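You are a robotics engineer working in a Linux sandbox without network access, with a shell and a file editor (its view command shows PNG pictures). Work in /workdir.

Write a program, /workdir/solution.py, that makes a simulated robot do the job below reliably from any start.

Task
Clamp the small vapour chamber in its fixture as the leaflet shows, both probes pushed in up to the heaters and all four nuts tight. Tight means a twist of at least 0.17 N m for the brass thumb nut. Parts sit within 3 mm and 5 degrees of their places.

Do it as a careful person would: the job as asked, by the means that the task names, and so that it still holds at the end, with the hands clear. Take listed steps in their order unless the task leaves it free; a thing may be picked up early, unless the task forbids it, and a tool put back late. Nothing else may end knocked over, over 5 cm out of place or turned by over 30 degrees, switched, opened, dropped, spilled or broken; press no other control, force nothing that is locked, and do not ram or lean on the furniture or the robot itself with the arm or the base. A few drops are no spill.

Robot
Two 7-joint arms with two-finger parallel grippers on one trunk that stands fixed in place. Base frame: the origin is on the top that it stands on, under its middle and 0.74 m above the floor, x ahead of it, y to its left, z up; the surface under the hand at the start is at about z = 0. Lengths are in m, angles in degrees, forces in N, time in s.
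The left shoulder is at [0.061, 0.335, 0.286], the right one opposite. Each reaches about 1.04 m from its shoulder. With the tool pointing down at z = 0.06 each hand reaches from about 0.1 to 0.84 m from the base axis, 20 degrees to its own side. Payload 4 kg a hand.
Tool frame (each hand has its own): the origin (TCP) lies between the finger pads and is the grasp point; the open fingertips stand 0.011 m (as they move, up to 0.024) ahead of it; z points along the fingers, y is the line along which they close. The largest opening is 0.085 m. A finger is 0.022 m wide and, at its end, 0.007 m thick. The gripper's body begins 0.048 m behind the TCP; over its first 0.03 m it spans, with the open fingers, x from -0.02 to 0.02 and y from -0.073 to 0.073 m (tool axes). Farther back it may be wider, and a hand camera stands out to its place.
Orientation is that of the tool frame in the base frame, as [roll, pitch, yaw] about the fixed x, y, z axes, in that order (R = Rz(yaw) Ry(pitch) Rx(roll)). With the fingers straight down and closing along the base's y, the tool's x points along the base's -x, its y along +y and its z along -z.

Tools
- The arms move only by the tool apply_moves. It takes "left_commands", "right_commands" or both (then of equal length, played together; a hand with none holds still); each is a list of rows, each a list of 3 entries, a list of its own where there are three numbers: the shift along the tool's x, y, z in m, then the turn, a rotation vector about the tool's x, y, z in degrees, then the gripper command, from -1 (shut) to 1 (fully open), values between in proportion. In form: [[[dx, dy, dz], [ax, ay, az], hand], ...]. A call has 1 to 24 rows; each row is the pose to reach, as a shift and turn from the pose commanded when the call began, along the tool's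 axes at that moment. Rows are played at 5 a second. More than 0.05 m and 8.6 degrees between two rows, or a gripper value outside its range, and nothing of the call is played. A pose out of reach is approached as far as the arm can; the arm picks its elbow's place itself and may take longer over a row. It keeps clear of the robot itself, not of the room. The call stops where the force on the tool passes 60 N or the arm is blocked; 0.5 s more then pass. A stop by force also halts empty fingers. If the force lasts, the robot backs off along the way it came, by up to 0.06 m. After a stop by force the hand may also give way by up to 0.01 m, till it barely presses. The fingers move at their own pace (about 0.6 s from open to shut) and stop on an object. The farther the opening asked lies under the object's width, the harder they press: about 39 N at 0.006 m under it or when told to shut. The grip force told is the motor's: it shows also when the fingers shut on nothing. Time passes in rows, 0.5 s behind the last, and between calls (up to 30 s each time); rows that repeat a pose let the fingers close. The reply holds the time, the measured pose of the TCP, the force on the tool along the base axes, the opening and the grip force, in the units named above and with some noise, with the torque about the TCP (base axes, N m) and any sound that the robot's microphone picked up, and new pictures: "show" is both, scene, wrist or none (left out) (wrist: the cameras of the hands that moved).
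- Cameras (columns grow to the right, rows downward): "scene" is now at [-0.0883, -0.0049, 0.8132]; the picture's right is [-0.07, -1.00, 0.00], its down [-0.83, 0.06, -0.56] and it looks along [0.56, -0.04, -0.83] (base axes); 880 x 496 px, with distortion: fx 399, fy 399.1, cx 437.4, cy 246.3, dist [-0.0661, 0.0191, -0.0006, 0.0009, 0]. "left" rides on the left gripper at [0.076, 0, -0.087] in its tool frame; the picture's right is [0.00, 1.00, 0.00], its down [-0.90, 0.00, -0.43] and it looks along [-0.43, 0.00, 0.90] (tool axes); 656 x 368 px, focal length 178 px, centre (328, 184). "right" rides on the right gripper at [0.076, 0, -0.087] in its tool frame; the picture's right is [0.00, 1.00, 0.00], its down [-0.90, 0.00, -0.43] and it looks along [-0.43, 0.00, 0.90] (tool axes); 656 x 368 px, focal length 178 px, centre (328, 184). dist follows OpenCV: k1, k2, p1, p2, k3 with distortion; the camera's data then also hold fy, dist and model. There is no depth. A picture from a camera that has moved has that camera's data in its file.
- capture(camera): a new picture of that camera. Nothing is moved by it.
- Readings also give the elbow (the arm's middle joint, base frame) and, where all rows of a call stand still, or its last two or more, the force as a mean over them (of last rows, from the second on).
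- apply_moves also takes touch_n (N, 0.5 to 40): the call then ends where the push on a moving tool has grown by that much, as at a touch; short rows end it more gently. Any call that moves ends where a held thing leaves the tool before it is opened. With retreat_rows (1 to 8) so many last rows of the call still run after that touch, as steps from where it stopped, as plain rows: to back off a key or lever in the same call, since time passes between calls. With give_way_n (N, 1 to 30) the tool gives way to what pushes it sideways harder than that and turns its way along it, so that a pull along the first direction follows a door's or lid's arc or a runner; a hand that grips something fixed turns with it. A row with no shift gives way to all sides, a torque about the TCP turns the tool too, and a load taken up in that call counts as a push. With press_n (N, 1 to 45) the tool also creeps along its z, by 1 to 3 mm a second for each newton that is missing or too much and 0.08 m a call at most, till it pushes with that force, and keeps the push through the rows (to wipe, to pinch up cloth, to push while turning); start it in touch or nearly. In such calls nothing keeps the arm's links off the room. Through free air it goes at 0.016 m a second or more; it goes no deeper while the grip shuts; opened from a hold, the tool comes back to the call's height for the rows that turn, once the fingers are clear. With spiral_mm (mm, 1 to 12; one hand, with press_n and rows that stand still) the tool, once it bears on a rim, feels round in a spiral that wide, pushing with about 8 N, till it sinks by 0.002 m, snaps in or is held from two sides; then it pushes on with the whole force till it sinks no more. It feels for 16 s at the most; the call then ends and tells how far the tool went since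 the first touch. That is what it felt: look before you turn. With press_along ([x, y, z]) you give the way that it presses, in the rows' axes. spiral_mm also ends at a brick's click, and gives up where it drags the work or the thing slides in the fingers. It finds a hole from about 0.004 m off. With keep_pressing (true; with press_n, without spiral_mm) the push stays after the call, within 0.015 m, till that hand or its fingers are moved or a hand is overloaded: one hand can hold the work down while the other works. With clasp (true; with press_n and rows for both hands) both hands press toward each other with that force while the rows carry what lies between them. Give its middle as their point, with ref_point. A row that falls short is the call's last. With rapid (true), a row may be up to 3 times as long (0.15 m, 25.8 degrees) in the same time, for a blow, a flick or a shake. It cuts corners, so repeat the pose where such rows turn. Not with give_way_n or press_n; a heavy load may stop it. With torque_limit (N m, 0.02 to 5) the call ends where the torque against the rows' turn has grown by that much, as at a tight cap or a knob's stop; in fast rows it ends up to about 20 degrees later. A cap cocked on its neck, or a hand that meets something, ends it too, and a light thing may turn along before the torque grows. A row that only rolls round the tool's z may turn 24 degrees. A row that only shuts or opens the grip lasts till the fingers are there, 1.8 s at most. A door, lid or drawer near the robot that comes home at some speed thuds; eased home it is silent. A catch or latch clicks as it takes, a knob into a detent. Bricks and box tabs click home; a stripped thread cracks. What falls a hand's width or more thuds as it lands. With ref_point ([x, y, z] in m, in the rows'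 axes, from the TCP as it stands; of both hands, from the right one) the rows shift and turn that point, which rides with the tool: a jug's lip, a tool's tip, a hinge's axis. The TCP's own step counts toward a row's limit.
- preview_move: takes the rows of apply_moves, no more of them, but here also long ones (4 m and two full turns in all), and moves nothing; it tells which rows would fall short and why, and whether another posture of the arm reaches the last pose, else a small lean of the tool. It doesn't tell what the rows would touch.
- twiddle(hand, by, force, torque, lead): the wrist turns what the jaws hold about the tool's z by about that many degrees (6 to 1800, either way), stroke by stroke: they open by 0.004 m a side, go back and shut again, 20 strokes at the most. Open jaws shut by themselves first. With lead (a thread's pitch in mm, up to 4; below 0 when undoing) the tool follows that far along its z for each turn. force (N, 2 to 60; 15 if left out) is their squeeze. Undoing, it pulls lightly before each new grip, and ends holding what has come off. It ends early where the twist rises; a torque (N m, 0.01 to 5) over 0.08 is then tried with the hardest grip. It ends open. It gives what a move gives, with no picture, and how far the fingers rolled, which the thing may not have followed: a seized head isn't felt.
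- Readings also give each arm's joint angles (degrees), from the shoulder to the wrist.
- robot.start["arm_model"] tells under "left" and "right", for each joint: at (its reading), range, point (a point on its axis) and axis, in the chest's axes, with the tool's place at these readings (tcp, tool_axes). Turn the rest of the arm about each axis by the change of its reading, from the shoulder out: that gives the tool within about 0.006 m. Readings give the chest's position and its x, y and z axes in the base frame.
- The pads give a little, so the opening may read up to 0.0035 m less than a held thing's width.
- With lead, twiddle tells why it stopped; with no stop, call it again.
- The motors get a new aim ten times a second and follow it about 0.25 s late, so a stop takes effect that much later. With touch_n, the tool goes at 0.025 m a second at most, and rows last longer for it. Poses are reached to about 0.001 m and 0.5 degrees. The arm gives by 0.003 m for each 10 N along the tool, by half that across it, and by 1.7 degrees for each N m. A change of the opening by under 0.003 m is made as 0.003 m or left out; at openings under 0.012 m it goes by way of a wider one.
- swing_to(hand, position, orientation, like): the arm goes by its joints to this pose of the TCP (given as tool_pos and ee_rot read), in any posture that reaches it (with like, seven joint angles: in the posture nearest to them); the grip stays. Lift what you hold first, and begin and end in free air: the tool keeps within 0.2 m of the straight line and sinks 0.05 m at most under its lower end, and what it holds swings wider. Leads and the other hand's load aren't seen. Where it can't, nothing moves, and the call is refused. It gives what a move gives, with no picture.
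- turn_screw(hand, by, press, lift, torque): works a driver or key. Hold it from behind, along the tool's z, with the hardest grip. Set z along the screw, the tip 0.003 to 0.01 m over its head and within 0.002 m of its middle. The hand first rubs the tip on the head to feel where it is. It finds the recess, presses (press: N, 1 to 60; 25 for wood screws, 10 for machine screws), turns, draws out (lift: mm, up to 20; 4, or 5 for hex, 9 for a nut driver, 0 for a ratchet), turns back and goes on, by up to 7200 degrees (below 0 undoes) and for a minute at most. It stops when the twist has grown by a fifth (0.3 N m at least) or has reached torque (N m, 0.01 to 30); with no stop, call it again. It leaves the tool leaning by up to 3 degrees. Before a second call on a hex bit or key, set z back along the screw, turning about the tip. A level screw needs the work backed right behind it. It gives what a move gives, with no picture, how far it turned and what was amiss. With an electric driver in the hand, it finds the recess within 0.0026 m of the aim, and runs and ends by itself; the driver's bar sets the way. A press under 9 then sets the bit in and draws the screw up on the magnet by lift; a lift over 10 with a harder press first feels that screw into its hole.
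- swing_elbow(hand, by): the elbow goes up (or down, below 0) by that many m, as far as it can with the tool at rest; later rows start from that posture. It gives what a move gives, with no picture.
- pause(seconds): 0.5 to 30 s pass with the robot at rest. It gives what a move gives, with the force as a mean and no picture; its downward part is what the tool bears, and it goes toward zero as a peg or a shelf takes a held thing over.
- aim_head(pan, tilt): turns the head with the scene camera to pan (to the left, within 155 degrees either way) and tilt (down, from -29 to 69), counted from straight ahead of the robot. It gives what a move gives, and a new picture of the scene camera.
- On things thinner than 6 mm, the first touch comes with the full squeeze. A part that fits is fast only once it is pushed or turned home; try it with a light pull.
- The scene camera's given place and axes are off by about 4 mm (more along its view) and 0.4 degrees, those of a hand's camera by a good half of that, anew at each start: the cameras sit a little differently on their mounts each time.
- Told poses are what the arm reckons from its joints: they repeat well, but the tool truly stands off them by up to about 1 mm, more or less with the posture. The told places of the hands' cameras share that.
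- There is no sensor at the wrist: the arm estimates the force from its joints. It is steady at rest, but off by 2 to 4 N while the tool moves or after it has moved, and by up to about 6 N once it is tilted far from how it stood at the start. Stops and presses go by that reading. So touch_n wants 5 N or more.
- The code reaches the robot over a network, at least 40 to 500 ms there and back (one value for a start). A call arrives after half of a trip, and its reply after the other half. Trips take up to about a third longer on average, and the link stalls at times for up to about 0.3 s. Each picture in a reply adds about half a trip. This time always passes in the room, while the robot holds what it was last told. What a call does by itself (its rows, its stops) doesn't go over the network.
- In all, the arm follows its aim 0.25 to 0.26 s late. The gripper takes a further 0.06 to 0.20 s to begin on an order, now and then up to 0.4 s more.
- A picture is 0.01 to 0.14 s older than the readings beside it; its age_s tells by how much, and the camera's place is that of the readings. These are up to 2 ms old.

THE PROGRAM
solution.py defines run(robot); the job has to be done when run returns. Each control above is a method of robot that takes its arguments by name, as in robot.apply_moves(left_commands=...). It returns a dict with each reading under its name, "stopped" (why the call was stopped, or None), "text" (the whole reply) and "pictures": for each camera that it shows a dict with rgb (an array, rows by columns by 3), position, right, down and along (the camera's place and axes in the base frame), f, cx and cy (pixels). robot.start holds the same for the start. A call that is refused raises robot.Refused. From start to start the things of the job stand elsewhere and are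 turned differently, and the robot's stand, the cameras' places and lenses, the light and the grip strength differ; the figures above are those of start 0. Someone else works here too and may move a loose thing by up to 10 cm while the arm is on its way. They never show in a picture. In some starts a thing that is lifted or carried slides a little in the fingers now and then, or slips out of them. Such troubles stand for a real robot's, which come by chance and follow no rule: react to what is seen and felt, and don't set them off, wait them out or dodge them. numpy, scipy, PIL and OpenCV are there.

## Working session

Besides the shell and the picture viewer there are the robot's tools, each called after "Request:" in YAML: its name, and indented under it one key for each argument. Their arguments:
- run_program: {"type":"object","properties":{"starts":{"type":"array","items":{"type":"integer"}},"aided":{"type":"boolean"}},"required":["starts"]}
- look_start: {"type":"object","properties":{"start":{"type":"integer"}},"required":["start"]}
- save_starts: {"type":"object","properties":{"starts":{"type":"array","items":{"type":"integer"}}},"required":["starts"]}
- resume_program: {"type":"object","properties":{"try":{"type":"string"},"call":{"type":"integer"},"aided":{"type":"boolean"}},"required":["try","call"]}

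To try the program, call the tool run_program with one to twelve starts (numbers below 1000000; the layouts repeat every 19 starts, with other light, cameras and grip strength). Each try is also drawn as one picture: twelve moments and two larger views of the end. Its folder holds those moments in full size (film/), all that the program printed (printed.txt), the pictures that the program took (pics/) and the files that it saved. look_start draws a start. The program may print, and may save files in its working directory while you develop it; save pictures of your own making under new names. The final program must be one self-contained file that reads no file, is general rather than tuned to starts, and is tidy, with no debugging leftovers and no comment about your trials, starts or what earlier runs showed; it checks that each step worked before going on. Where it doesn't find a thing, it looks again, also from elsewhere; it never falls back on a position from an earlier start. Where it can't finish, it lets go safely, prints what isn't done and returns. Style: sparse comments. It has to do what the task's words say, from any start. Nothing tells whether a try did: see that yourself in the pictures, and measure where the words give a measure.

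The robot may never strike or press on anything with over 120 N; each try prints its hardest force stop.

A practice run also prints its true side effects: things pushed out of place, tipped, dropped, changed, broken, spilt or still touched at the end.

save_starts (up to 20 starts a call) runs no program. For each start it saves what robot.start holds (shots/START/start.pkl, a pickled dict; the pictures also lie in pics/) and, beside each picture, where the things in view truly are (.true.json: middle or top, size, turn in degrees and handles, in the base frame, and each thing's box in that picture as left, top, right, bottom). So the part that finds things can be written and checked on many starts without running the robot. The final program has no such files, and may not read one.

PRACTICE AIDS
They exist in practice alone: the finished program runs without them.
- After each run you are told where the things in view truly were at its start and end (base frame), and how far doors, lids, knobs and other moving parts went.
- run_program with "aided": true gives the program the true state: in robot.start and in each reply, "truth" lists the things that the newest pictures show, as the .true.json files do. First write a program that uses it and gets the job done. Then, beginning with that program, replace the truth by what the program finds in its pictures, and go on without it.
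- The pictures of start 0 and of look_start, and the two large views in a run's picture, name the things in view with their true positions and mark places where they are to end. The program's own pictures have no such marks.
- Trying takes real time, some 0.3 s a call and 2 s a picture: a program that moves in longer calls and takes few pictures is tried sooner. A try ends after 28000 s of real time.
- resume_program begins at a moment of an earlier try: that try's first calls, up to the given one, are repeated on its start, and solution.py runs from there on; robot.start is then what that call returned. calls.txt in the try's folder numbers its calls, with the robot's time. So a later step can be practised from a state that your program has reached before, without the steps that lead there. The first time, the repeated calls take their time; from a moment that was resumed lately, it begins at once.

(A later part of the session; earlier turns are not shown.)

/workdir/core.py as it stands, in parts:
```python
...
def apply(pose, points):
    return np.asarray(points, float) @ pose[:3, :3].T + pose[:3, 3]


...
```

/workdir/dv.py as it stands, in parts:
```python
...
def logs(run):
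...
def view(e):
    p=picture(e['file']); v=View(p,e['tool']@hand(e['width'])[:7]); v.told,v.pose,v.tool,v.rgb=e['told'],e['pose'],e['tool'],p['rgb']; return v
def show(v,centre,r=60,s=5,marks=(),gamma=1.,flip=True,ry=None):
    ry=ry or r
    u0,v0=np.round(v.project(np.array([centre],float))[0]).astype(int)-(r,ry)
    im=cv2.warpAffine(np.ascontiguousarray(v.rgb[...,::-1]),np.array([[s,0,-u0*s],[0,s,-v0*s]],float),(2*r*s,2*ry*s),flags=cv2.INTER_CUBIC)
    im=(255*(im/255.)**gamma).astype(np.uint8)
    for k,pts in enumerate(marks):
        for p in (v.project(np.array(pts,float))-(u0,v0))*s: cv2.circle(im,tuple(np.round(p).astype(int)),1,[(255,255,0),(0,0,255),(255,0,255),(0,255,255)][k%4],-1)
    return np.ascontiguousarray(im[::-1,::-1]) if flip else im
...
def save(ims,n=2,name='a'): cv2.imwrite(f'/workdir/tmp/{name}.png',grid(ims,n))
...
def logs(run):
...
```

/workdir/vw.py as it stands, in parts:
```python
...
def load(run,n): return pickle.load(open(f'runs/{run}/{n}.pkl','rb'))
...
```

```bash
cd /workdir && cat src/f_job.py; cat tmp/harness.py; cat dv.py; cat tr.sh mk.sh build.sh
```

```text
# ---------------------------------------------------------------- the job

class Step:
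    """A part's seat in the fixture, and how far it goes in from which side."""

    def __init__(self, name, kind, seat, depth, way=Z):
        self.name, self.kind, self.seat, self.depth, self.way = name, kind, seat, depth, way


NUT_SEAT = 87.5
STEPS = ([Step("cradle", "cradle", frame(0, 0, 21, 90), 35.5)]
         + [Step(f"heater {n}", "heater", frame(0, y, 29.5), 12) for n, y in enumerate(POCKETS, 1)]
         + [Step(f"probe {n}", "probe", frame(-73.5, y, 20.3), 16, -X) for n, y in enumerate(POCKETS, 1)]
         + [Step("chamber", "chamber", frame(0, 0, 43.25, -90), 6.5), Step("heat sink", "sink", frame(0, 0, 49, 90), 43)]
         + [Step(f"sleeve {n}", "sleeve", frame(x, y, 66), 35) for n, (x, y) in enumerate(STUDS, 1)]
         + [Step(f"nut {n}", "nut", frame(x, y, 94), 2.5) for n, (x, y) in enumerate(STUDS, 1)])
SAFE_HEIGHT = 370
TWIST = 0.3


class Plan:
    """An arm takes a part, as if it lay at pick, to place; direct tells that this is its seat."""

    def __init__(self, cost, arm, part, grasp, pick, place, direct):
        self.cost, self.arm, self.part, self.grasp = cost, arm, part, grasp
        self.pick, self.place, self.direct = pick, place, direct
        self.held = inv(grasp.offset)


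class Job:
    def __init__(self, robot):
        self.robot = robot
        self.arms = [Arm(robot, side) for side in ("left", "right")]
        self.active, self.bench = None, None
        self.fixtures = {}

    # ------------------------------------------------------------ getting about

    def room(self, arm, without=None):
        other = self.arms[arm is self.arms[0]]
        pose = other.home if other is self.active else other.aim
        boxes = np.r_[pose @ hand(WIDEST), other.limbs(pose)]
        return np.r_[boxes, self.bench.room(without)] if self.bench else boxes

    def go(self, arm, goal):
        """Takes an arm through free air to a pose, by another posture if need be."""
        if self.active not in (arm, None):
            self.park()
        self.active = arm
        if arm in self.fixtures:
            self.bench.fixture = self.fixtures[arm]
        for swung in (False, True):
            if swung:
                self.swing(arm, goal)
            for poses in itertools.islice(routes(arm, goal, self.room(arm)), 4):
                if arm.reaches(poses):
                    if arm.play(poses + [goal]):
                        return
                    arm.check_load()
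                    break
        arm.balked += 5
        raise Trouble(f"the {arm.side} arm finds no way")

    def swing(self, arm, goal):
        """Rises above everything and takes up a plain posture on the way to the goal."""
        hub = arm.shoulder[:2] + 380 * (goal[:2, 3] - arm.shoulder[:2]) / norm(goal[:2, 3] - arm.shoulder[:2])
        for spot in (arm.aim[:2, 3], (arm.aim[:2, 3] + hub) / 2, hub):
            high = moved(arm.aim, np.r_[spot, SAFE_HEIGHT] - arm.aim[:3, 3])
            if any(arm.reaches(poses) and arm.play(poses) for poses in itertools.islice(routes(arm, high, self.room(arm)), 3)):
                arm.swing(tool(*hub, SAFE_HEIGHT, yaw_of(goal)))
                return

    def park(self):
        if self.active:
            self.go(self.active, self.active.home)
        self.active = None

    # ------------------------------------------------------------ looking

    def scene(self, pan=None, tilt=None):
        self.park()
        reply = self.robot.capture(camera="scene") if pan is None else self.robot.aim_head(pan=pan, tilt=tilt)
        return View(reply["pictures"]["scene"], np.concatenate([arm.pose @ hand(arm.width) for arm in self.arms]))

    def look(self, arm):
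        view = arm.look()
        self.bench.note(view)
        return view

    def look_at(self, arm, spot, height, unlike=()):
        """A picture of a spot from above, taken from another side than the given ones."""
        for pose in vantages(arm, spot, height, self.room(arm)):
            if all(abs(wrap(yaw_of(pose) - yaw_of(view.tool))) > 75 for view in unlike):
                arm.opening = WIDEST
                self.go(arm, pose)
                return arm.look()
        raise Trouble(f"the {arm.side} hand cannot look there")

    def survey(self):
        for arm in self.arms:
            arm.move(at_height(arm.aim, SAFE_HEIGHT))
        for arm in self.arms:
            self.go(arm, arm.home)
        for aim in ((), (0, 60), (-35, 55), (35, 55), (0, 42)):
            scene = self.scene(*aim)
            poses, sure = find_fixture(scene)
            if sure > 0.45:
                break
        else:
            raise Trouble("the fixture is not to be seen")
        leaflets = [find_leaflet(scene, pose) for pose in poses]
        front = int(leaflets[1][1] > leaflets[0][1])
        self.bench = Bench(poses[front], leaflets[front][0])
        self.bench.note(scene)
        for arm in self.arms:
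            self.gauge(arm)

    def gauge(self, arm):
        """Measures the fixture with this arm's own camera, from three sides."""
        pose, views = self.bench.fixture, []
        for height in (300, 215, 215):
            views.append(self.look_at(arm, apply(pose, -23 * X), height, views))
            if len(views) == 1:
                guesses = [pose @ frame(yaw=a) for a in (-3, -1.5, 0, 1.5, 3)]
                pose = fit(PLATE, best_match(PLATE, guesses, lattice(30, 2), views[0]), views)
        pose = fit(PLATE, pose, views, (3, 3, 1, 0, 0, 2), reach=2)
        if min(support(PLATE, pose, view) for view in views) < 0.45:
            raise Trouble("the fixture cannot be measured")
        self.bench.fixture = self.fixtures[arm] = pose
        self.bench.leaflet = fit(LEAFLET, self.bench.leaflet, views, (10, 10, 0, 0, 0, 2), reach=6)
        for view in views:
            self.bench.note(view)

    def inspect(self, spot, height):
        """Looks for parts around a spot with whichever hand gets there."""
        for arm in sorted(self.arms, key=lambda a: norm(a.shoulder - spot) - 150 * (a is self.active)):
            try:
                return self.bench.note(self.look_at(arm, spot, height))
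            except Trouble:
                continue

    def search(self, kind, last=None):
        """Looks further and further afield till a part of this kind is known."""
        looks = [(self.inspect, last * (1, 1, 0), 280)] if last is not None else []
        looks += [(lambda *aim: self.bench.note(self.scene(*aim)), *aim) for aim in ((0, 60), (-35, 62), (35, 62), (0, 45))]
        spots = [apply(self.bench.fixture, (x, y, 0)) for y in (0, 200, -200, 400, -400) for x in (-170, 0, 170, -340)]
        looks += [(self.inspect, spot, 260) for spot in spots if self.bench.open_mat(spot)]
        for look, *where in looks:
            if self.bench.candidates(kind):
                return
            look(*where)
        if not self.bench.candidates(kind):
            raise Trouble(f"no {kind} is to be found")

    # ------------------------------------------------------------ planning

    def plan(self, part, step, arms):
        """The best way to seat a part, or else to set it down where it can be taken anew."""
        seat = self.bench.fixture @ step.seat
        pitches = (0,) if part.kind == "nut" else (0, 12, -12)
        plan = self.plan_between(part, [seat], pitches, arms, True)
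        if plan is None:
            places = [frame(*spot, yaw) @ frame(z=part.shape.rest_height(seat))
                      for spot in self.bench.free_spots()[:12] for yaw in range(0, SYMMETRY[part.kind] or 1, 45)]
            for place in places:
                again = Part(part.kind, place)
                if self.plan_between(again, [seat], (0,), self.arms, True, part):
                    plan = self.plan_between(part, [place], (0, 12, -12, 24, -24, 36, -36, 48, -48), arms, False)
                if plan:
                    break
        return plan

    def plan_between(self, part, places, pitches, arms, direct, without=None):
        best = None
        for pitch, arm, grip in itertools.product(pitches, arms, GRIPS[part.kind]):
            base = abs(pitch) / 4 + (arm is not self.active) + max(0, -arm.sign * part.spot[1] / 80) + arm.balked
            if best and best.cost < base + 1:
                continue
            grasp, room = Grasp(part.kind, *grip, pitch), self.room(arm, without or part)
            picks = options(arm, part.kind, part.pose, grasp, grasp.opening, room)
            puts = [o for place in places * bool(picks) for o in options(arm, part.kind, place, grasp, grasp.release, room)]
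            for (a, pick), (b, place) in itertools.product(picks, puts):
                cost = base + a + b + abs(arm.roll(pick @ grasp.offset) - arm.roll(place @ grasp.offset)) / 200
                if best is None or cost < best.cost:
                    best = Plan(cost, arm, part, grasp, pick, inv(self.bench.fixture) @ place, direct)
        return best

    # ------------------------------------------------------------ handling

    def approach(self, step):
        """Brings a hand over a part for this step, till a close look agrees with the plan."""
        last = None
        for _ in range(12):
            self.search(step.kind, last)
            parts = self.bench.candidates(step.kind)[:self.bench.wanted(step.kind)]
            if last is not None:
                parts.sort(key=lambda p: norm(p.spot - last))
            plan = next(filter(None, (self.plan(part, step, self.arms) for part in parts)), None)
            if plan is None:
                last = parts[0].spot
                self.inspect(last, 170)
                parts[0].score *= 0.6
                continue
            arm, last = plan.arm, plan.part.spot
            arm.opening = min(WIDEST, max(55, plan.grasp.width + 30))
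            self.go(arm, backed(plan.pick @ plan.grasp.offset, STAND_OFF))
            view = self.look(arm)
            for part in self.bench.candidates(step.kind):
                if part is plan.part:
                    part.score *= 0.6
                elif part.pixel < CLOSE and self.agrees(plan, part, view):
                    return plan
        raise Trouble(f"no {step.kind} can be taken")

    def agrees(self, plan, part, view):
        """Whether the plan suits a part as it is seen now; if so, the plan is brought up to date."""
        arm, kind = plan.arm, part.kind
        pose = fit(part.shape, moved(part.pose, self.bench.fixture[2, 3] * Z), [view], steady(kind, part.pose), 1.5)
        pick = min(twins(kind, pose), key=lambda p: norm(turn_between(p, plan.pick)))
        if distance(pick, plan.pick) > 8 or norm(turn_between(pick, plan.pick)) > 12:
            return False
        plan.part, plan.pick = part, pick
        return strain(arm, pick @ plan.grasp.offset, plan.grasp.opening, self.room(arm, part)) < np.inf

    def take(self, plan):
        arm, grasp = plan.arm, plan.grasp
        goal = plan.pick @ grasp.offset
        arm.opening = grasp.opening
        arm.move(backed(goal, STAND_OFF - 8), 8)
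        arm.feel(goal, 12)
        if norm(arm.pose[:3, 3] - goal[:3, 3]) > 2.5:
            raise Trouble(f"the fingers met something above the {plan.part.kind}")
        arm.settle(goal, 0.7)
        plan.held[[0, 2], 3] = (inv(arm.pose) @ plan.pick)[[0, 2], 3]
        arm.grip(0)
        if abs(arm.width - grasp.width) > 3.5:
            raise Trouble(f"the fingers closed to {arm.width:.0f} mm on the {plan.part.kind}")
        self.bench.loose.remove(plan.part)
        arm.load, arm.holding = plan.held @ plan.part.shape.boxes, arm.width
        arm.move(moved(arm.aim, 45 * Z), 15)
        arm.check_load()

    def check_hold(self, plan):
        """Looks how the part sits between the fingers."""
        view, shape = plan.arm.look(), plan.part.shape
        plan.arm.check_load()
        seen = inv(view.tool) @ fit(shape, view.tool @ plan.held, [view], (3, 1, 0, 0, 0, 0), 2, view.tool[:3, :3])
        plan.held[0, 3] += 0.6 * (seen - plan.held)[0, 3]

    def insert(self, plan, step):
        """Puts the held part into its seat, feeling for the bottom."""
        arm, fixture = plan.arm, self.fixtures[plan.arm]
        seat, way = fixture @ plan.place, fixture[:3, :3] @ step.way
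        hover = moved(seat @ inv(plan.held), way * (step.depth + 6))
        self.go(arm, moved(hover, 20 * Z))
        arm.move(hover, 10)
        for attempt in range(3):
            self.check_hold(plan)
            goal = seat @ inv(plan.held)
            arm.settle(moved(goal, way * (step.depth + 1.5)))
            end = moved(goal, (arm.aim - arm.pose)[:3, 3] - 3 * way)
            arm.feel(end, 8, 3.8)
            if (arm.pose - goal)[:3, 3] @ way > 1.5 and attempt:
                arm.play([arm.aim] * 3, press_n=12, spiral_mm=3, press_along=(-way @ arm.aim[:3, :3]).tolist())
            arm.check_load()
            if (arm.pose - goal)[:3, 3] @ way < 1.5:
                return
            arm.move(moved(arm.aim, way * ((hover - arm.aim)[:3, 3] @ way)), 8)
        raise Trouble(f"the {step.name} does not go in")

    def set_down(self, plan, place):
        arm = plan.arm
        goal = place @ inv(plan.held)
        self.go(arm, moved(goal, 45 * Z))
        arm.move(moved(goal, 8 * Z), 15)
        arm.feel(moved(goal, -2 * Z), 7)
        self.let_go(arm, plan.grasp.opening)
        self.bench.loose.append(Part(plan.part.kind, place))

    def let_go(self, arm, opening):
        arm.load, arm.holding = NO_BOXES, 0
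        arm.grip(opening)
        arm.move(backed(arm.aim, STAND_OFF), 10)

    def sits(self, step, view):
        """Whether a picture shows the part in its seat."""
        seat, shape = self.bench.fixture @ step.seat, SHAPES[step.kind]
        pose = fit(shape, seat, [view], (1, 1, 0, 0, 0, 1), 1.5)
        return support(shape, pose, view) > 0.3

    def screw(self, arm, step):
        """Runs a nut down its stud till it is tight on its sleeve."""
        arm.load, arm.holding = NO_BOXES, 0
        for _ in range(6):
            if arm.twiddle(1080, TWIST):
                return
        raise Trouble(f"the {step.name} does not get tight")

    def do(self, step):
        plan = self.approach(step)
        self.take(plan)
        if not plan.direct:
            return self.set_down(plan, self.bench.fixture @ plan.place)
        self.insert(plan, step)
        if step.kind == "nut":
            self.screw(plan.arm, step)
        self.let_go(plan.arm, max(plan.grasp.release, plan.arm.opening))
        if not self.sits(step, plan.arm.look()):
            raise Trouble(f"the {step.name} is not seen in its seat")
        self.bench.filled.append((step.kind, step.seat))
        for arm in self.arms:
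            arm.balked = 0

    def recover(self):
        arm = self.active
        if arm:
            spot = arm.pose[:3, 3] * (1, 1, 0)
            self.let_go(arm, min(WIDEST, max(arm.opening, arm.width + 8)))
            self.inspect(spot, 220)

    def work(self):
        self.survey()
        for done, step in enumerate(STEPS):
            for _ in range(6):
                try:
                    self.do(step)
                except Trouble as trouble:
                    print(f"{step.name}: {trouble}")
                    self.recover()
                if len(self.bench.filled) > done:
                    break
            else:
                raise Trouble(f"the {step.name} is not in place")


def run(robot):
    job = Job(robot)
    try:
        job.work()
        print("The stack is built and clamped.")
    except Trouble as trouble:
        print(f"Not finished: {trouble}.")
    job.park()


import pickle, time, sys, traceback
np.set_printoptions(precision=1, suppress=True, linewidth=200)
LOG, STATE = [], {'t': 0.0, 'n': 0}
def say(*a):
    with open('trace.txt', 'a') as f: print(f"{STATE['n']:4d} {STATE['t']:6.1f}", *a, file=f)
def rel(a, b):
    d = inv(a) @ b
    return np.r_[d[:3, 3], turn_between(np.eye(4), d)]
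def brief(x):
    if isinstance(x, Arm): return x.side[0].upper()
    if isinstance(x, Step): return x.name
    if isinstance(x, Part): return f'{x.kind}{x.spot} y{yaw_of(x.pose):.0f} t{tilt_of(x.pose):.0f} s{x.score:.2f} p{x.pixel:.1f}'
    if isinstance(x, Plan): return f'<{brief(x.arm)} c{x.cost:.1f} {brief(x.part)} w{x.grasp.width} p{x.grasp.pitch} {"direct" if x.direct else "via"+str(x.place[:2,3])}>'
    if isinstance(x, np.ndarray) and x.shape == (4, 4): return f'{x[:3, 3]}y{yaw_of(x):.0f}t{tilt_of(x):.0f}'
    if isinstance(x, np.ndarray) and x.size < 8: return str(x)
    if isinstance(x, (str, int, float, bool, np.bool_, type(None))): return str(x)[:12]
    return ''
class Spy:
    def __init__(self, robot): self.r = robot; self.start = robot.start; self.Refused = robot.Refused
    def __getattr__(self, name):
        def call(**k):
            STATE['n'] += 1
            try: r = getattr(self.r, name)(**k)
            except self.r.Refused as e:
                say('REFUSED', name, str(e)[:200]); raise
            STATE['t'] = r.get('time', STATE['t']); STATE['reply'] = r
            odd = {a: b for a, b in r.items() if not a.startswith(('left', 'right', 'chest', 'head', 'time', 'text', 'pictures', 'truth', 'stopped', 'taken'))}
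            if name == 'preview_move':
                if 'every row' not in r['text']: say('PREVIEW', r['text'][:220].replace('\n', ' '))
            elif r.get('stopped') or odd:
                s = 'left' if 'left_commands' in k or k.get('hand') == 'left' else 'right'
                if not ('touch_n' in k and 'as was asked' in str(r['stopped']) and not odd):
                    say('  .', name, str(r.get('stopped'))[:160], str(odd)[:300], r.get(s + '_tool_pos'), r.get(s + '_force'), r.get(s + '_moment'), r.get(s + '_gripper_width'))
            if name in ('swing_to', 'aim_head'): say('  .', name, k)
            return r
        return call
def traced(cls, name, after=None):
    f = getattr(cls, name)
    def g(self, *a, **k):
        t0 = time.process_time()
        try: r = f(self, *a, **k)
        except Trouble as e:
            say('TROUBLE in', name, e); raise
        text = after(self, r, *a) if after else ' '.join(map(brief, a)) + ' -> ' + brief(r)
        if text: say(name, text, f'cpu{time.process_time() - t0:.0f}' * (time.process_time() - t0 > 3))
        return r
    setattr(cls, name, g)
def logged(self, view):
    job = STATE['job']; fr = sys._getframe(2); names = []
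    plan = None
    while fr:
        if fr.f_code.co_name not in ('g', 'look', 'call'): names.append(fr.f_code.co_name)
        plan = plan or fr.f_locals.get('plan')
        fr = fr.f_back
    LOG.append(dict(tag='/'.join(names[:2]), n=STATE['n'], side=self.side, told=view.tool @ CAMERA, pose=view.pose, tool=view.tool, width=self.width,
                    truth=STATE['reply'].get('truth'), fixture=job.bench.fixture, leaflet=job.bench.leaflet, filled=list(job.bench.filled),
                    loose=[(p.kind, p.pose, p.score, p.pixel) for p in job.bench.loose],
                    plan=plan and dict(kind=plan.part.kind, pick=plan.pick, place=plan.place, held=plan.held.copy())))
    pickle.dump(LOG, open('log.pkl', 'wb'))
def census(job):
    return ' '.join(f'{k}:' + ','.join(f'{p.score:.1f}' for p in job.bench.candidates(k)) for k in NEEDED)
def instrument():
    traced(Arm, 'look', logged)
    traced(Arm, 'feel', lambda s, r, goal, *a: f'{rel(goal, s.pose)} F{s.force}')
    traced(Job, 'gauge', lambda s, r, arm: f'{brief(arm)} {brief(s.bench.fixture)} leaflet {brief(s.bench.leaflet)} mount {np.median(arm.mounts, 0)} {census(s)}')
    traced(Job, 'plan', lambda s, r, part, *a: brief(r) if r else 'NONE ' + brief(part))
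    traced(Job, 'agrees', lambda s, r, plan, part, v: f'{r} {brief(part)}')
    traced(Job, 'take', lambda s, r, plan: f'w{plan.arm.width:.1f} held {rel(inv(plan.grasp.offset), plan.held)} j{plan.arm.joints.round()}')
    traced(Job, 'check_hold', lambda s, r, plan: f'w{plan.arm.width:.1f} {rel(inv(plan.grasp.offset), plan.held)}')
    traced(Job, 'insert', lambda s, r, plan, step: f'{step.name} {rel(s.bench.fixture @ plan.place, plan.arm.pose @ plan.held)}')
    for n in ('inspect', 'swing', 'sits', 'set_down', 'recover', 'screw'): traced(Job, n)
    init = Job.__init__
    def keep(self, robot): init(self, robot); STATE['job'] = self
    Job.__init__ = keep
plain_run = run
def run(robot):
    instrument()
    try: plain_run(Spy(robot))
    except Exception: say(traceback.format_exc()); print(traceback.format_exc()[-600:])
    say('END cpu', round(time.process_time()))
import sys; sys.path.insert(0,'/workdir')
from core import *
import pickle,json,glob,os
np.set_printoptions(precision=2,suppress=True,linewidth=200)
def rel(a, b):
    d = inv(a) @ b
    return np.r_[d[:3, 3], turn_between(np.eye(4), d)]
def picture(f):
    p=json.load(open(f[:-4]+'.json')); p['rgb']=cv2.imread(f)[...,::-1].copy(); return p
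def logs(run):
    run=glob.glob(f'/workdir/runs/{run}*')[0]
    L=pickle.load(open(run+'/log.pkl','rb'))
    fs=sorted(f for f in glob.glob(run+'/pics/*.png') if not os.path.basename(f).startswith('000_') and 'scene' not in f)
    fs.sort(key=lambda f:int(os.path.basename(f).split('_')[0]))
    pos=np.array([json.load(open(f[:-4]+'.json'))['position'] for f in fs])*1e3; k=0
    for e in L:
        while norm(pos[k]-e['told'][:3,3])>3: k+=1
        e['file']=fs[k]; k+=1
    return L
def view(e):
    p=picture(e['file']); v=View(p,e['tool']@hand(e['width'])[:7]); v.told,v.pose,v.tool,v.rgb=e['told'],e['pose'],e['tool'],p['rgb']; return v
def show(v,centre,r=60,s=5,marks=(),gamma=1.,flip=True,ry=None):
    ry=ry or r
    u0,v0=np.round(v.project(np.array([centre],float))[0]).astype(int)-(r,ry)
    im=cv2.warpAffine(np.ascontiguousarray(v.rgb[...,::-1]),np.array([[s,0,-u0*s],[0,s,-v0*s]],float),(2*r*s,2*ry*s),flags=cv2.INTER_CUBIC)
    im=(255*(im/255.)**gamma).astype(np.uint8)
    for k,pts in enumerate(marks):
        for p in (v.project(np.array(pts,float))-(u0,v0))*s: cv2.circle(im,tuple(np.round(p).astype(int)),1,[(255,255,0),(0,0,255),(255,0,255),(0,255,255)][k%4],-1)
    return np.ascontiguousarray(im[::-1,::-1]) if flip else im
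def grid(ims,n):
    h=max(i.shape[0] for i in ims); w=max(i.shape[1] for i in ims)
    ims=[np.pad(i,((0,h-i.shape[0]),(0,w-i.shape[1]),(0,0))) for i in ims]
    while len(ims)%n: ims.append(ims[0]*0)
    return np.vstack([np.hstack(ims[k:k+n]) for k in range(0,len(ims),n)])
def save(ims,n=2,name='a'): cv2.imwrite(f'/workdir/tmp/{name}.png',grid(ims,n))
def wire(boxes,n=14):
    C=corners(boxes); out=[]
    for c in C:
        for i in range(8):
            for b in (1,2,4):
                if not i&b: out+=list(np.linspace(c[i],c[i|b],n))
    return np.array(out)
def logs(run):
    run='/workdir/runs/'+run
    L=pickle.load(open(run+'/log.pkl','rb'))
    fs=[f for f in glob.glob(run+'/pics/*.png') if not os.path.basename(f).startswith('000_') and 'scene' not in f]
    fs.sort(key=lambda f:int(os.path.basename(f).split('_')[0]))
    pos=np.array([json.load(open(f[:-4]+'.json'))['position'] for f in fs])*1e3; k=0
    for e in L:
        while k<len(fs) and norm(pos[k]-e['told'][:3,3])>3: k+=1
        e['file']=fs[k] if k<len(fs) else None; k+=1
    return L
def at(L,n): return min(L,key=lambda e:abs(e.get('n',0)-n))
def truths(e):
    out=[]
    for t in e['truth'] or []:
        n=t['name'].split()[-1]; P=frame(*np.array(t['centre'])*1e3,t['yaw'])
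        if n=='probe': P=P@frame(yaw=90,y=-24)
        if n=='chamber': P=P@frame(-7)
        if n=='sink': P=P@frame(z=-12)
        if n!='leaflet': out.append((n,P,t))
    return out
def full(v,s=1): return cv2.resize(np.ascontiguousarray(v.rgb[::-1,::-1,::-1]),None,fx=s,fy=s,interpolation=cv2.INTER_CUBIC)
#!/bin/sh
# tr.sh RUN_startS [from to]
f=/workdir/runs/$1/trace.txt
grep -v "\. apply_moves None\|capture None\|as was asked" $f | awk -v a=${2:-0} -v b=${3:-99999} '$1>=a && $1<=b' | sed 's,{"[lr][a-z ]*joints[^]]*\]\},,; s,; the commanded pose is now the measured one,,' | cut -c1-${W:-190}
#!/bin/sh
# dev build: core + harness
cd /workdir; sh build.sh; cat core.py tmp/harness.py $1 > solution.py; python3 -c "import solution"
#!/bin/sh
cd /workdir; cat src/[a-z]_*.py > core.py
```

View /workdir/start0/pics/000_scene.png

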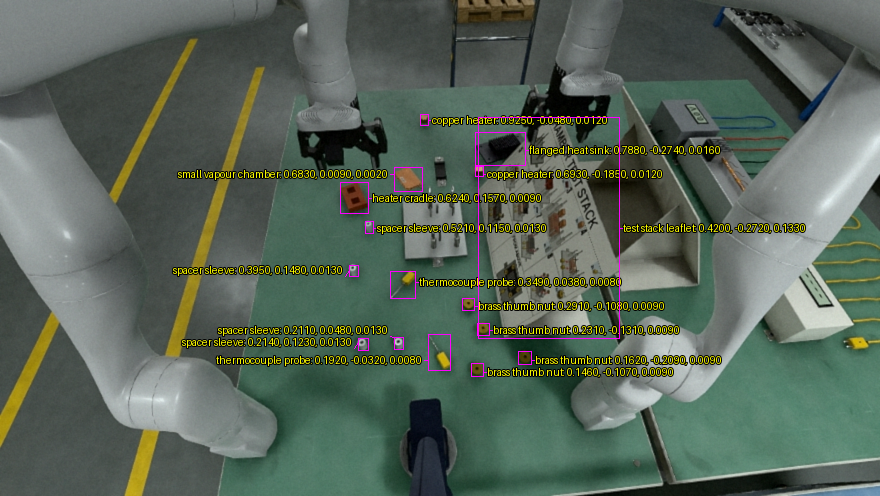

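```bash
cd /workdir && ls runs; ls runs/015_start4; ./tr.sh 015_start4 0 140 | head -70; cat runs/015_start4/printed.txt | head; head -c 1500 runs/015_start4/calls.txt
```

```text
002_start6
003_start6
004_start6
007_start6
008_start6
009_start6
010_start6
011_start6
012_start6
013_start6
014_start2
014_start6
015_start0
015_start1
015_start10
015_start11
015_start13
015_start18
015_start4
015_start5
calls.txt
film
film.png
log.pkl
pics
printed.txt
solution.py
trace.txt
  23   31.6 gauge L [370.    9.8   0.8]y0t0 leaflet [516.4  -1.9   0. ]y-0t0 mount [-2.2  0.2  1.3] cradle:0.7 heater:0.9,0.6 probe:0.9,0.9,0.4 chamber:0.8 sink:0.8 sleeve:0.9,0.9,0.7,0.7,0.
  35   51.9 gauge R [369.8  10.5   0.7]y0t0 leaflet [516.6   0.5   0. ]y-1t0 mount [ 0.1  1.2 -2.3] cradle:0.7 heater:0.9,0.8,0.6 probe:0.9,0.9,0.4 chamber:0.7 sink:0.8 sleeve:0.9,0.9,0.7,0.
  35   51.9 plan <R c6.1 cradle[238.7 164.2   9. ] y37 t0 s0.67 p1.1 w50 p0 direct> 
  39   61.8 agrees True cradle[237.7 165.4   9. ] y37 t0 s0.97 p1.0 
  41   66.4 feel [ 0.2 -0.2  0.1 -0.  -0.1 -0. ] F[-0.7 -0.6  0.8] 
  43   69.1 take w50.0 held [0.1 0.  0.1 0.  0.  0. ] j[ 61.  45. -15.  87.  13.  50. -43.] 
  45   71.9   . apply_moves stopped in row 11 (right hand): the held thing left the tool {} [0.3701, 0.0099, 0.0994] [-0.7, -1.4, -0.9] [0.16, 0.16, -0.16] 0.012
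  45   71.9 TROUBLE in insert the part has slipped out of the fingers
  50   77.2 inspect [370.1   9.9   0. ] 220 -> None 
  50   77.2 recover  -> None 
  53   83.2   . aim_head {'pan': 0, 'tilt': 60}
  54   85.4   . aim_head {'pan': -35, 'tilt': 62}
  55   87.9   . aim_head {'pan': 35, 'tilt': 62}
  56   90.1   . aim_head {'pan': 0, 'tilt': 45}
  59   94.7 inspect [199.8  10.3   0.7] 260 -> None 
  62   98.1 inspect [539.8  10.6   0.7] 260 -> None 
  65  102.0 inspect [199.7 210.3   0.7] 260 -> None 
  68  104.5 inspect [369.7 210.5   0.7] 260 -> None 
  71  107.3 inspect [539.7 210.6   0.7] 260 -> None 
  74  112.0 inspect [ 29.7 210.2   0.7] 260 -> None 
  75  112.0 PREVIEW left hand would fall short: row 5, 6, 7, 8, 9, 10, 11, 12 (row 5: the arm would meet the robot's body; short by 0.025 m and 3.0 degrees; another posture of the arm reache
  76  112.0 PREVIEW left hand would fall short: row 5, 6, 7, 8, 9, 10, 11, 12 (row 5: the arm would meet the robot's body; short by 0.025 m and 3.0 degrees; another posture of the arm reache
  82  123.6 inspect [ 200.  -189.7    0.7] 260 -> None 
  85  126.0 inspect [ 370.  -189.5    0.7] 260 -> None 
  88  128.8 inspect [ 540.  -189.4    0.7] 260 -> None 
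  92  136.4 inspect [  30.  -189.8    0.7] 260 -> None 
  93  136.4 PREVIEW right hand would fall short: row 2, 3, 4, 5, 6, 7, 8, 9, 10, 11, 12, 13, 14 (row 2: the arm would meet the robot's body; short by 0.005 m and 2.0 degrees; another posture
  94  136.4 PREVIEW right hand would fall short: row 2, 3, 4, 5, 6, 7, 8, 9, 10, 11, 12, 13, 14 (row 2: the arm would meet the robot's body; short by 0.005 m and 2.0 degrees; another posture
 101  152.1 inspect [199.5 410.3   0.7] 260 -> None 
 104  155.2 inspect [369.5 410.5   0.7] 260 -> None 
 107  158.5 inspect [539.5 410.6   0.7] 260 -> None 
 110  164.3 inspect [ 29.5 410.2   0.7] 260 -> None 
 115  171.2 inspect [ 200.2 -389.7    0.7] 260 -> None 
 118  174.2 inspect [ 370.2 -389.5    0.7] 260 -> None 
 121  176.6 inspect [ 540.2 -389.4    0.7] 260 -> None 
 124  182.1 inspect [  30.2 -389.8    0.7] 260 -> None 
 129  186.8 inspect [  -7.9 -454.7    0. ] 220 -> None 
 129  186.8 recover  -> None 
 132  192.8   . aim_head {'pan': 0, 'tilt': 60}
 133  195.0   . aim_head {'pan': -35, 'tilt': 62}
 134  197.5   . aim_head {'pan': 35, 'tilt': 62}
 135  199.6   . aim_head {'pan': 0, 'tilt': 45}
 138  204.0 inspect [199.8  10.3   0.7] 260 -> None 
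cradle: the part has slipped out of the fingers
cradle: no cradle is to be found
cradle: no cradle is to be found
cradle: no cradle is to be found
cradle: no cradle is to be found
cradle: no cradle is to be found
Not finished: the cradle is not in place.
1 1.2 s apply_moves
2 2.3 s apply_moves
3 2.4 s preview_move
4 7.0 s apply_moves
5 8.4 s apply_moves
6 8.4 s preview_move
7 9.4 s apply_moves
8 9.5 s preview_move
9 14.2 s apply_moves
10 15.6 s apply_moves
11 15.7 s preview_move
12 16.6 s apply_moves
13 16.7 s capture
14 19.0 s preview_move
15 22.6 s apply_moves
16 22.6 s capture
17 23.0 s preview_move
18 25.7 s apply_moves
19 25.8 s capture
20 26.1 s preview_move
21 30.6 s apply_moves
22 31.6 s apply_moves
23 31.6 s capture
24 35.2 s preview_move
25 39.0 s apply_moves
26 39.0 s preview_move
27 43.0 s apply_moves
28 43.0 s capture
29 43.4 s preview_move
30 46.1 s apply_moves
31 46.2 s capture
32 46.5 s preview_move
33 51.2 s apply_moves
34 51.9 s apply_moves
35 52.0 s capture
36 55.3 s preview_move
37 60.1 s apply_moves
38 61.8 s apply_moves
39 61.9 s capture
40 63.6 s apply_moves
41 66.4 s apply_moves
42 67.8 s apply_moves
43 69.1 s apply_moves
44 69.2 s preview_move
45 71.9 s apply_moves
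46 73.1 s apply_moves
47 74.8 s apply_moves
48 75.0 s preview_move
49 77.2 s apply_moves
50 77.3 s capture
51 78.3 s preview_move
52 82.1 s apply_moves
53 83.2 s aim_head
54 85.4 s aim_head
55 87.9 s aim_head
56 90.1 s aim_head
57 91.0 s preview_move
58 94.7 s apply_moves
59 94.8 s capture
60 95.7 s preview_move
61 98.1 s apply_moves
62 98.1 s capture
63 99.5 s preview_move
64 102.0 s apply_moves
65 102.1 s capture
66 102.9 s preview_move
67 104.5 s apply_moves
68 104.6 s capture
69 105.7 s preview_move
70 107.3 s apply_moves
71 107.3 s cap
```

```bash
cd /workdir && python3 - <<'E'
from dv import *
s=pickle.load(open('shots/0/start.pkl','rb'))
for side in ('left','right'):
    m=s['arm_model'][side]; print(side, m['range'], m['at'])
for r in ('014_start6','014_start2','015_start10','015_start11'):
    L=logs(r); print(r,[(e.get('n'),e['tag'].split('/')[0],len(e['filled'])) for e in L if e['tag'].startswith('do')])
L=logs('015_start10')
ims=[]
for e in L:
    if e['tag'].startswith('do') and len(e['filled']) in (0,2,4,5,6,8,10,11,12):
        v=view(e); ims.append(show(v,apply(e['fixture'],(-10,0,40)),130,2,ry=100))
save(ims[:9],3)
print(L[5]['truth'][0])
E
```

```text
left [[-175.0, 175.0], [-126.0, 126.0], [-175.0, 175.0], [2.0, 145.0], [-175.0, 175.0], [-117.0, 117.0], [-175.0, 175.0]] [7.16, 22.65, -32.86, 84.06, 12.28, 76.93, 139.26]
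right [[-175.0, 175.0], [-126.0, 126.0], [-175.0, 175.0], [2.0, 145.0], [-175.0, 175.0], [-117.0, 117.0], [-175.0, 175.0]] [-34.33, 26.51, -64.93, 85.75, 24.03, 82.93, 148.8]
014_start6 [(58, 'do', 0), (92, 'do', 1), (122, 'do', 2), (147, 'do', 3), (170, 'do', 4), (195, 'do', 5), (222, 'do', 6), (247, 'do', 7), (269, 'do', 8), (312, 'do', 9)]
014_start2 [(56, 'do', 0), (78, 'do', 1), (104, 'do', 2), (125, 'do', 3), (159, 'do', 4), (214, 'do', 5), (254, 'do', 6), (275, 'do', 7)]
015_start10 [(52, 'do', 0), (72, 'do', 1), (93, 'do', 2), (111, 'do', 3), (133, 'do', 4), (164, 'do', 5), (187, 'do', 6), (203, 'do', 7), (226, 'do', 8), (244, 'do', 9), (264, 'do', 10), (283, 'do', 11)]
015_start11 [(55, 'do', 0), (71, 'do', 1), (95, 'do', 2), (112, 'do', 3), (130, 'do', 4), (178, 'do', 5)]
{'name': 'heater cradle', 'centre': [0.28, 0.326, 0.009], 'size': [0.08, 0.05, 0.018], 'yaw': 166.0, 'tilt': 0, 'foot_top_z': [0.0, 0.018]}
```

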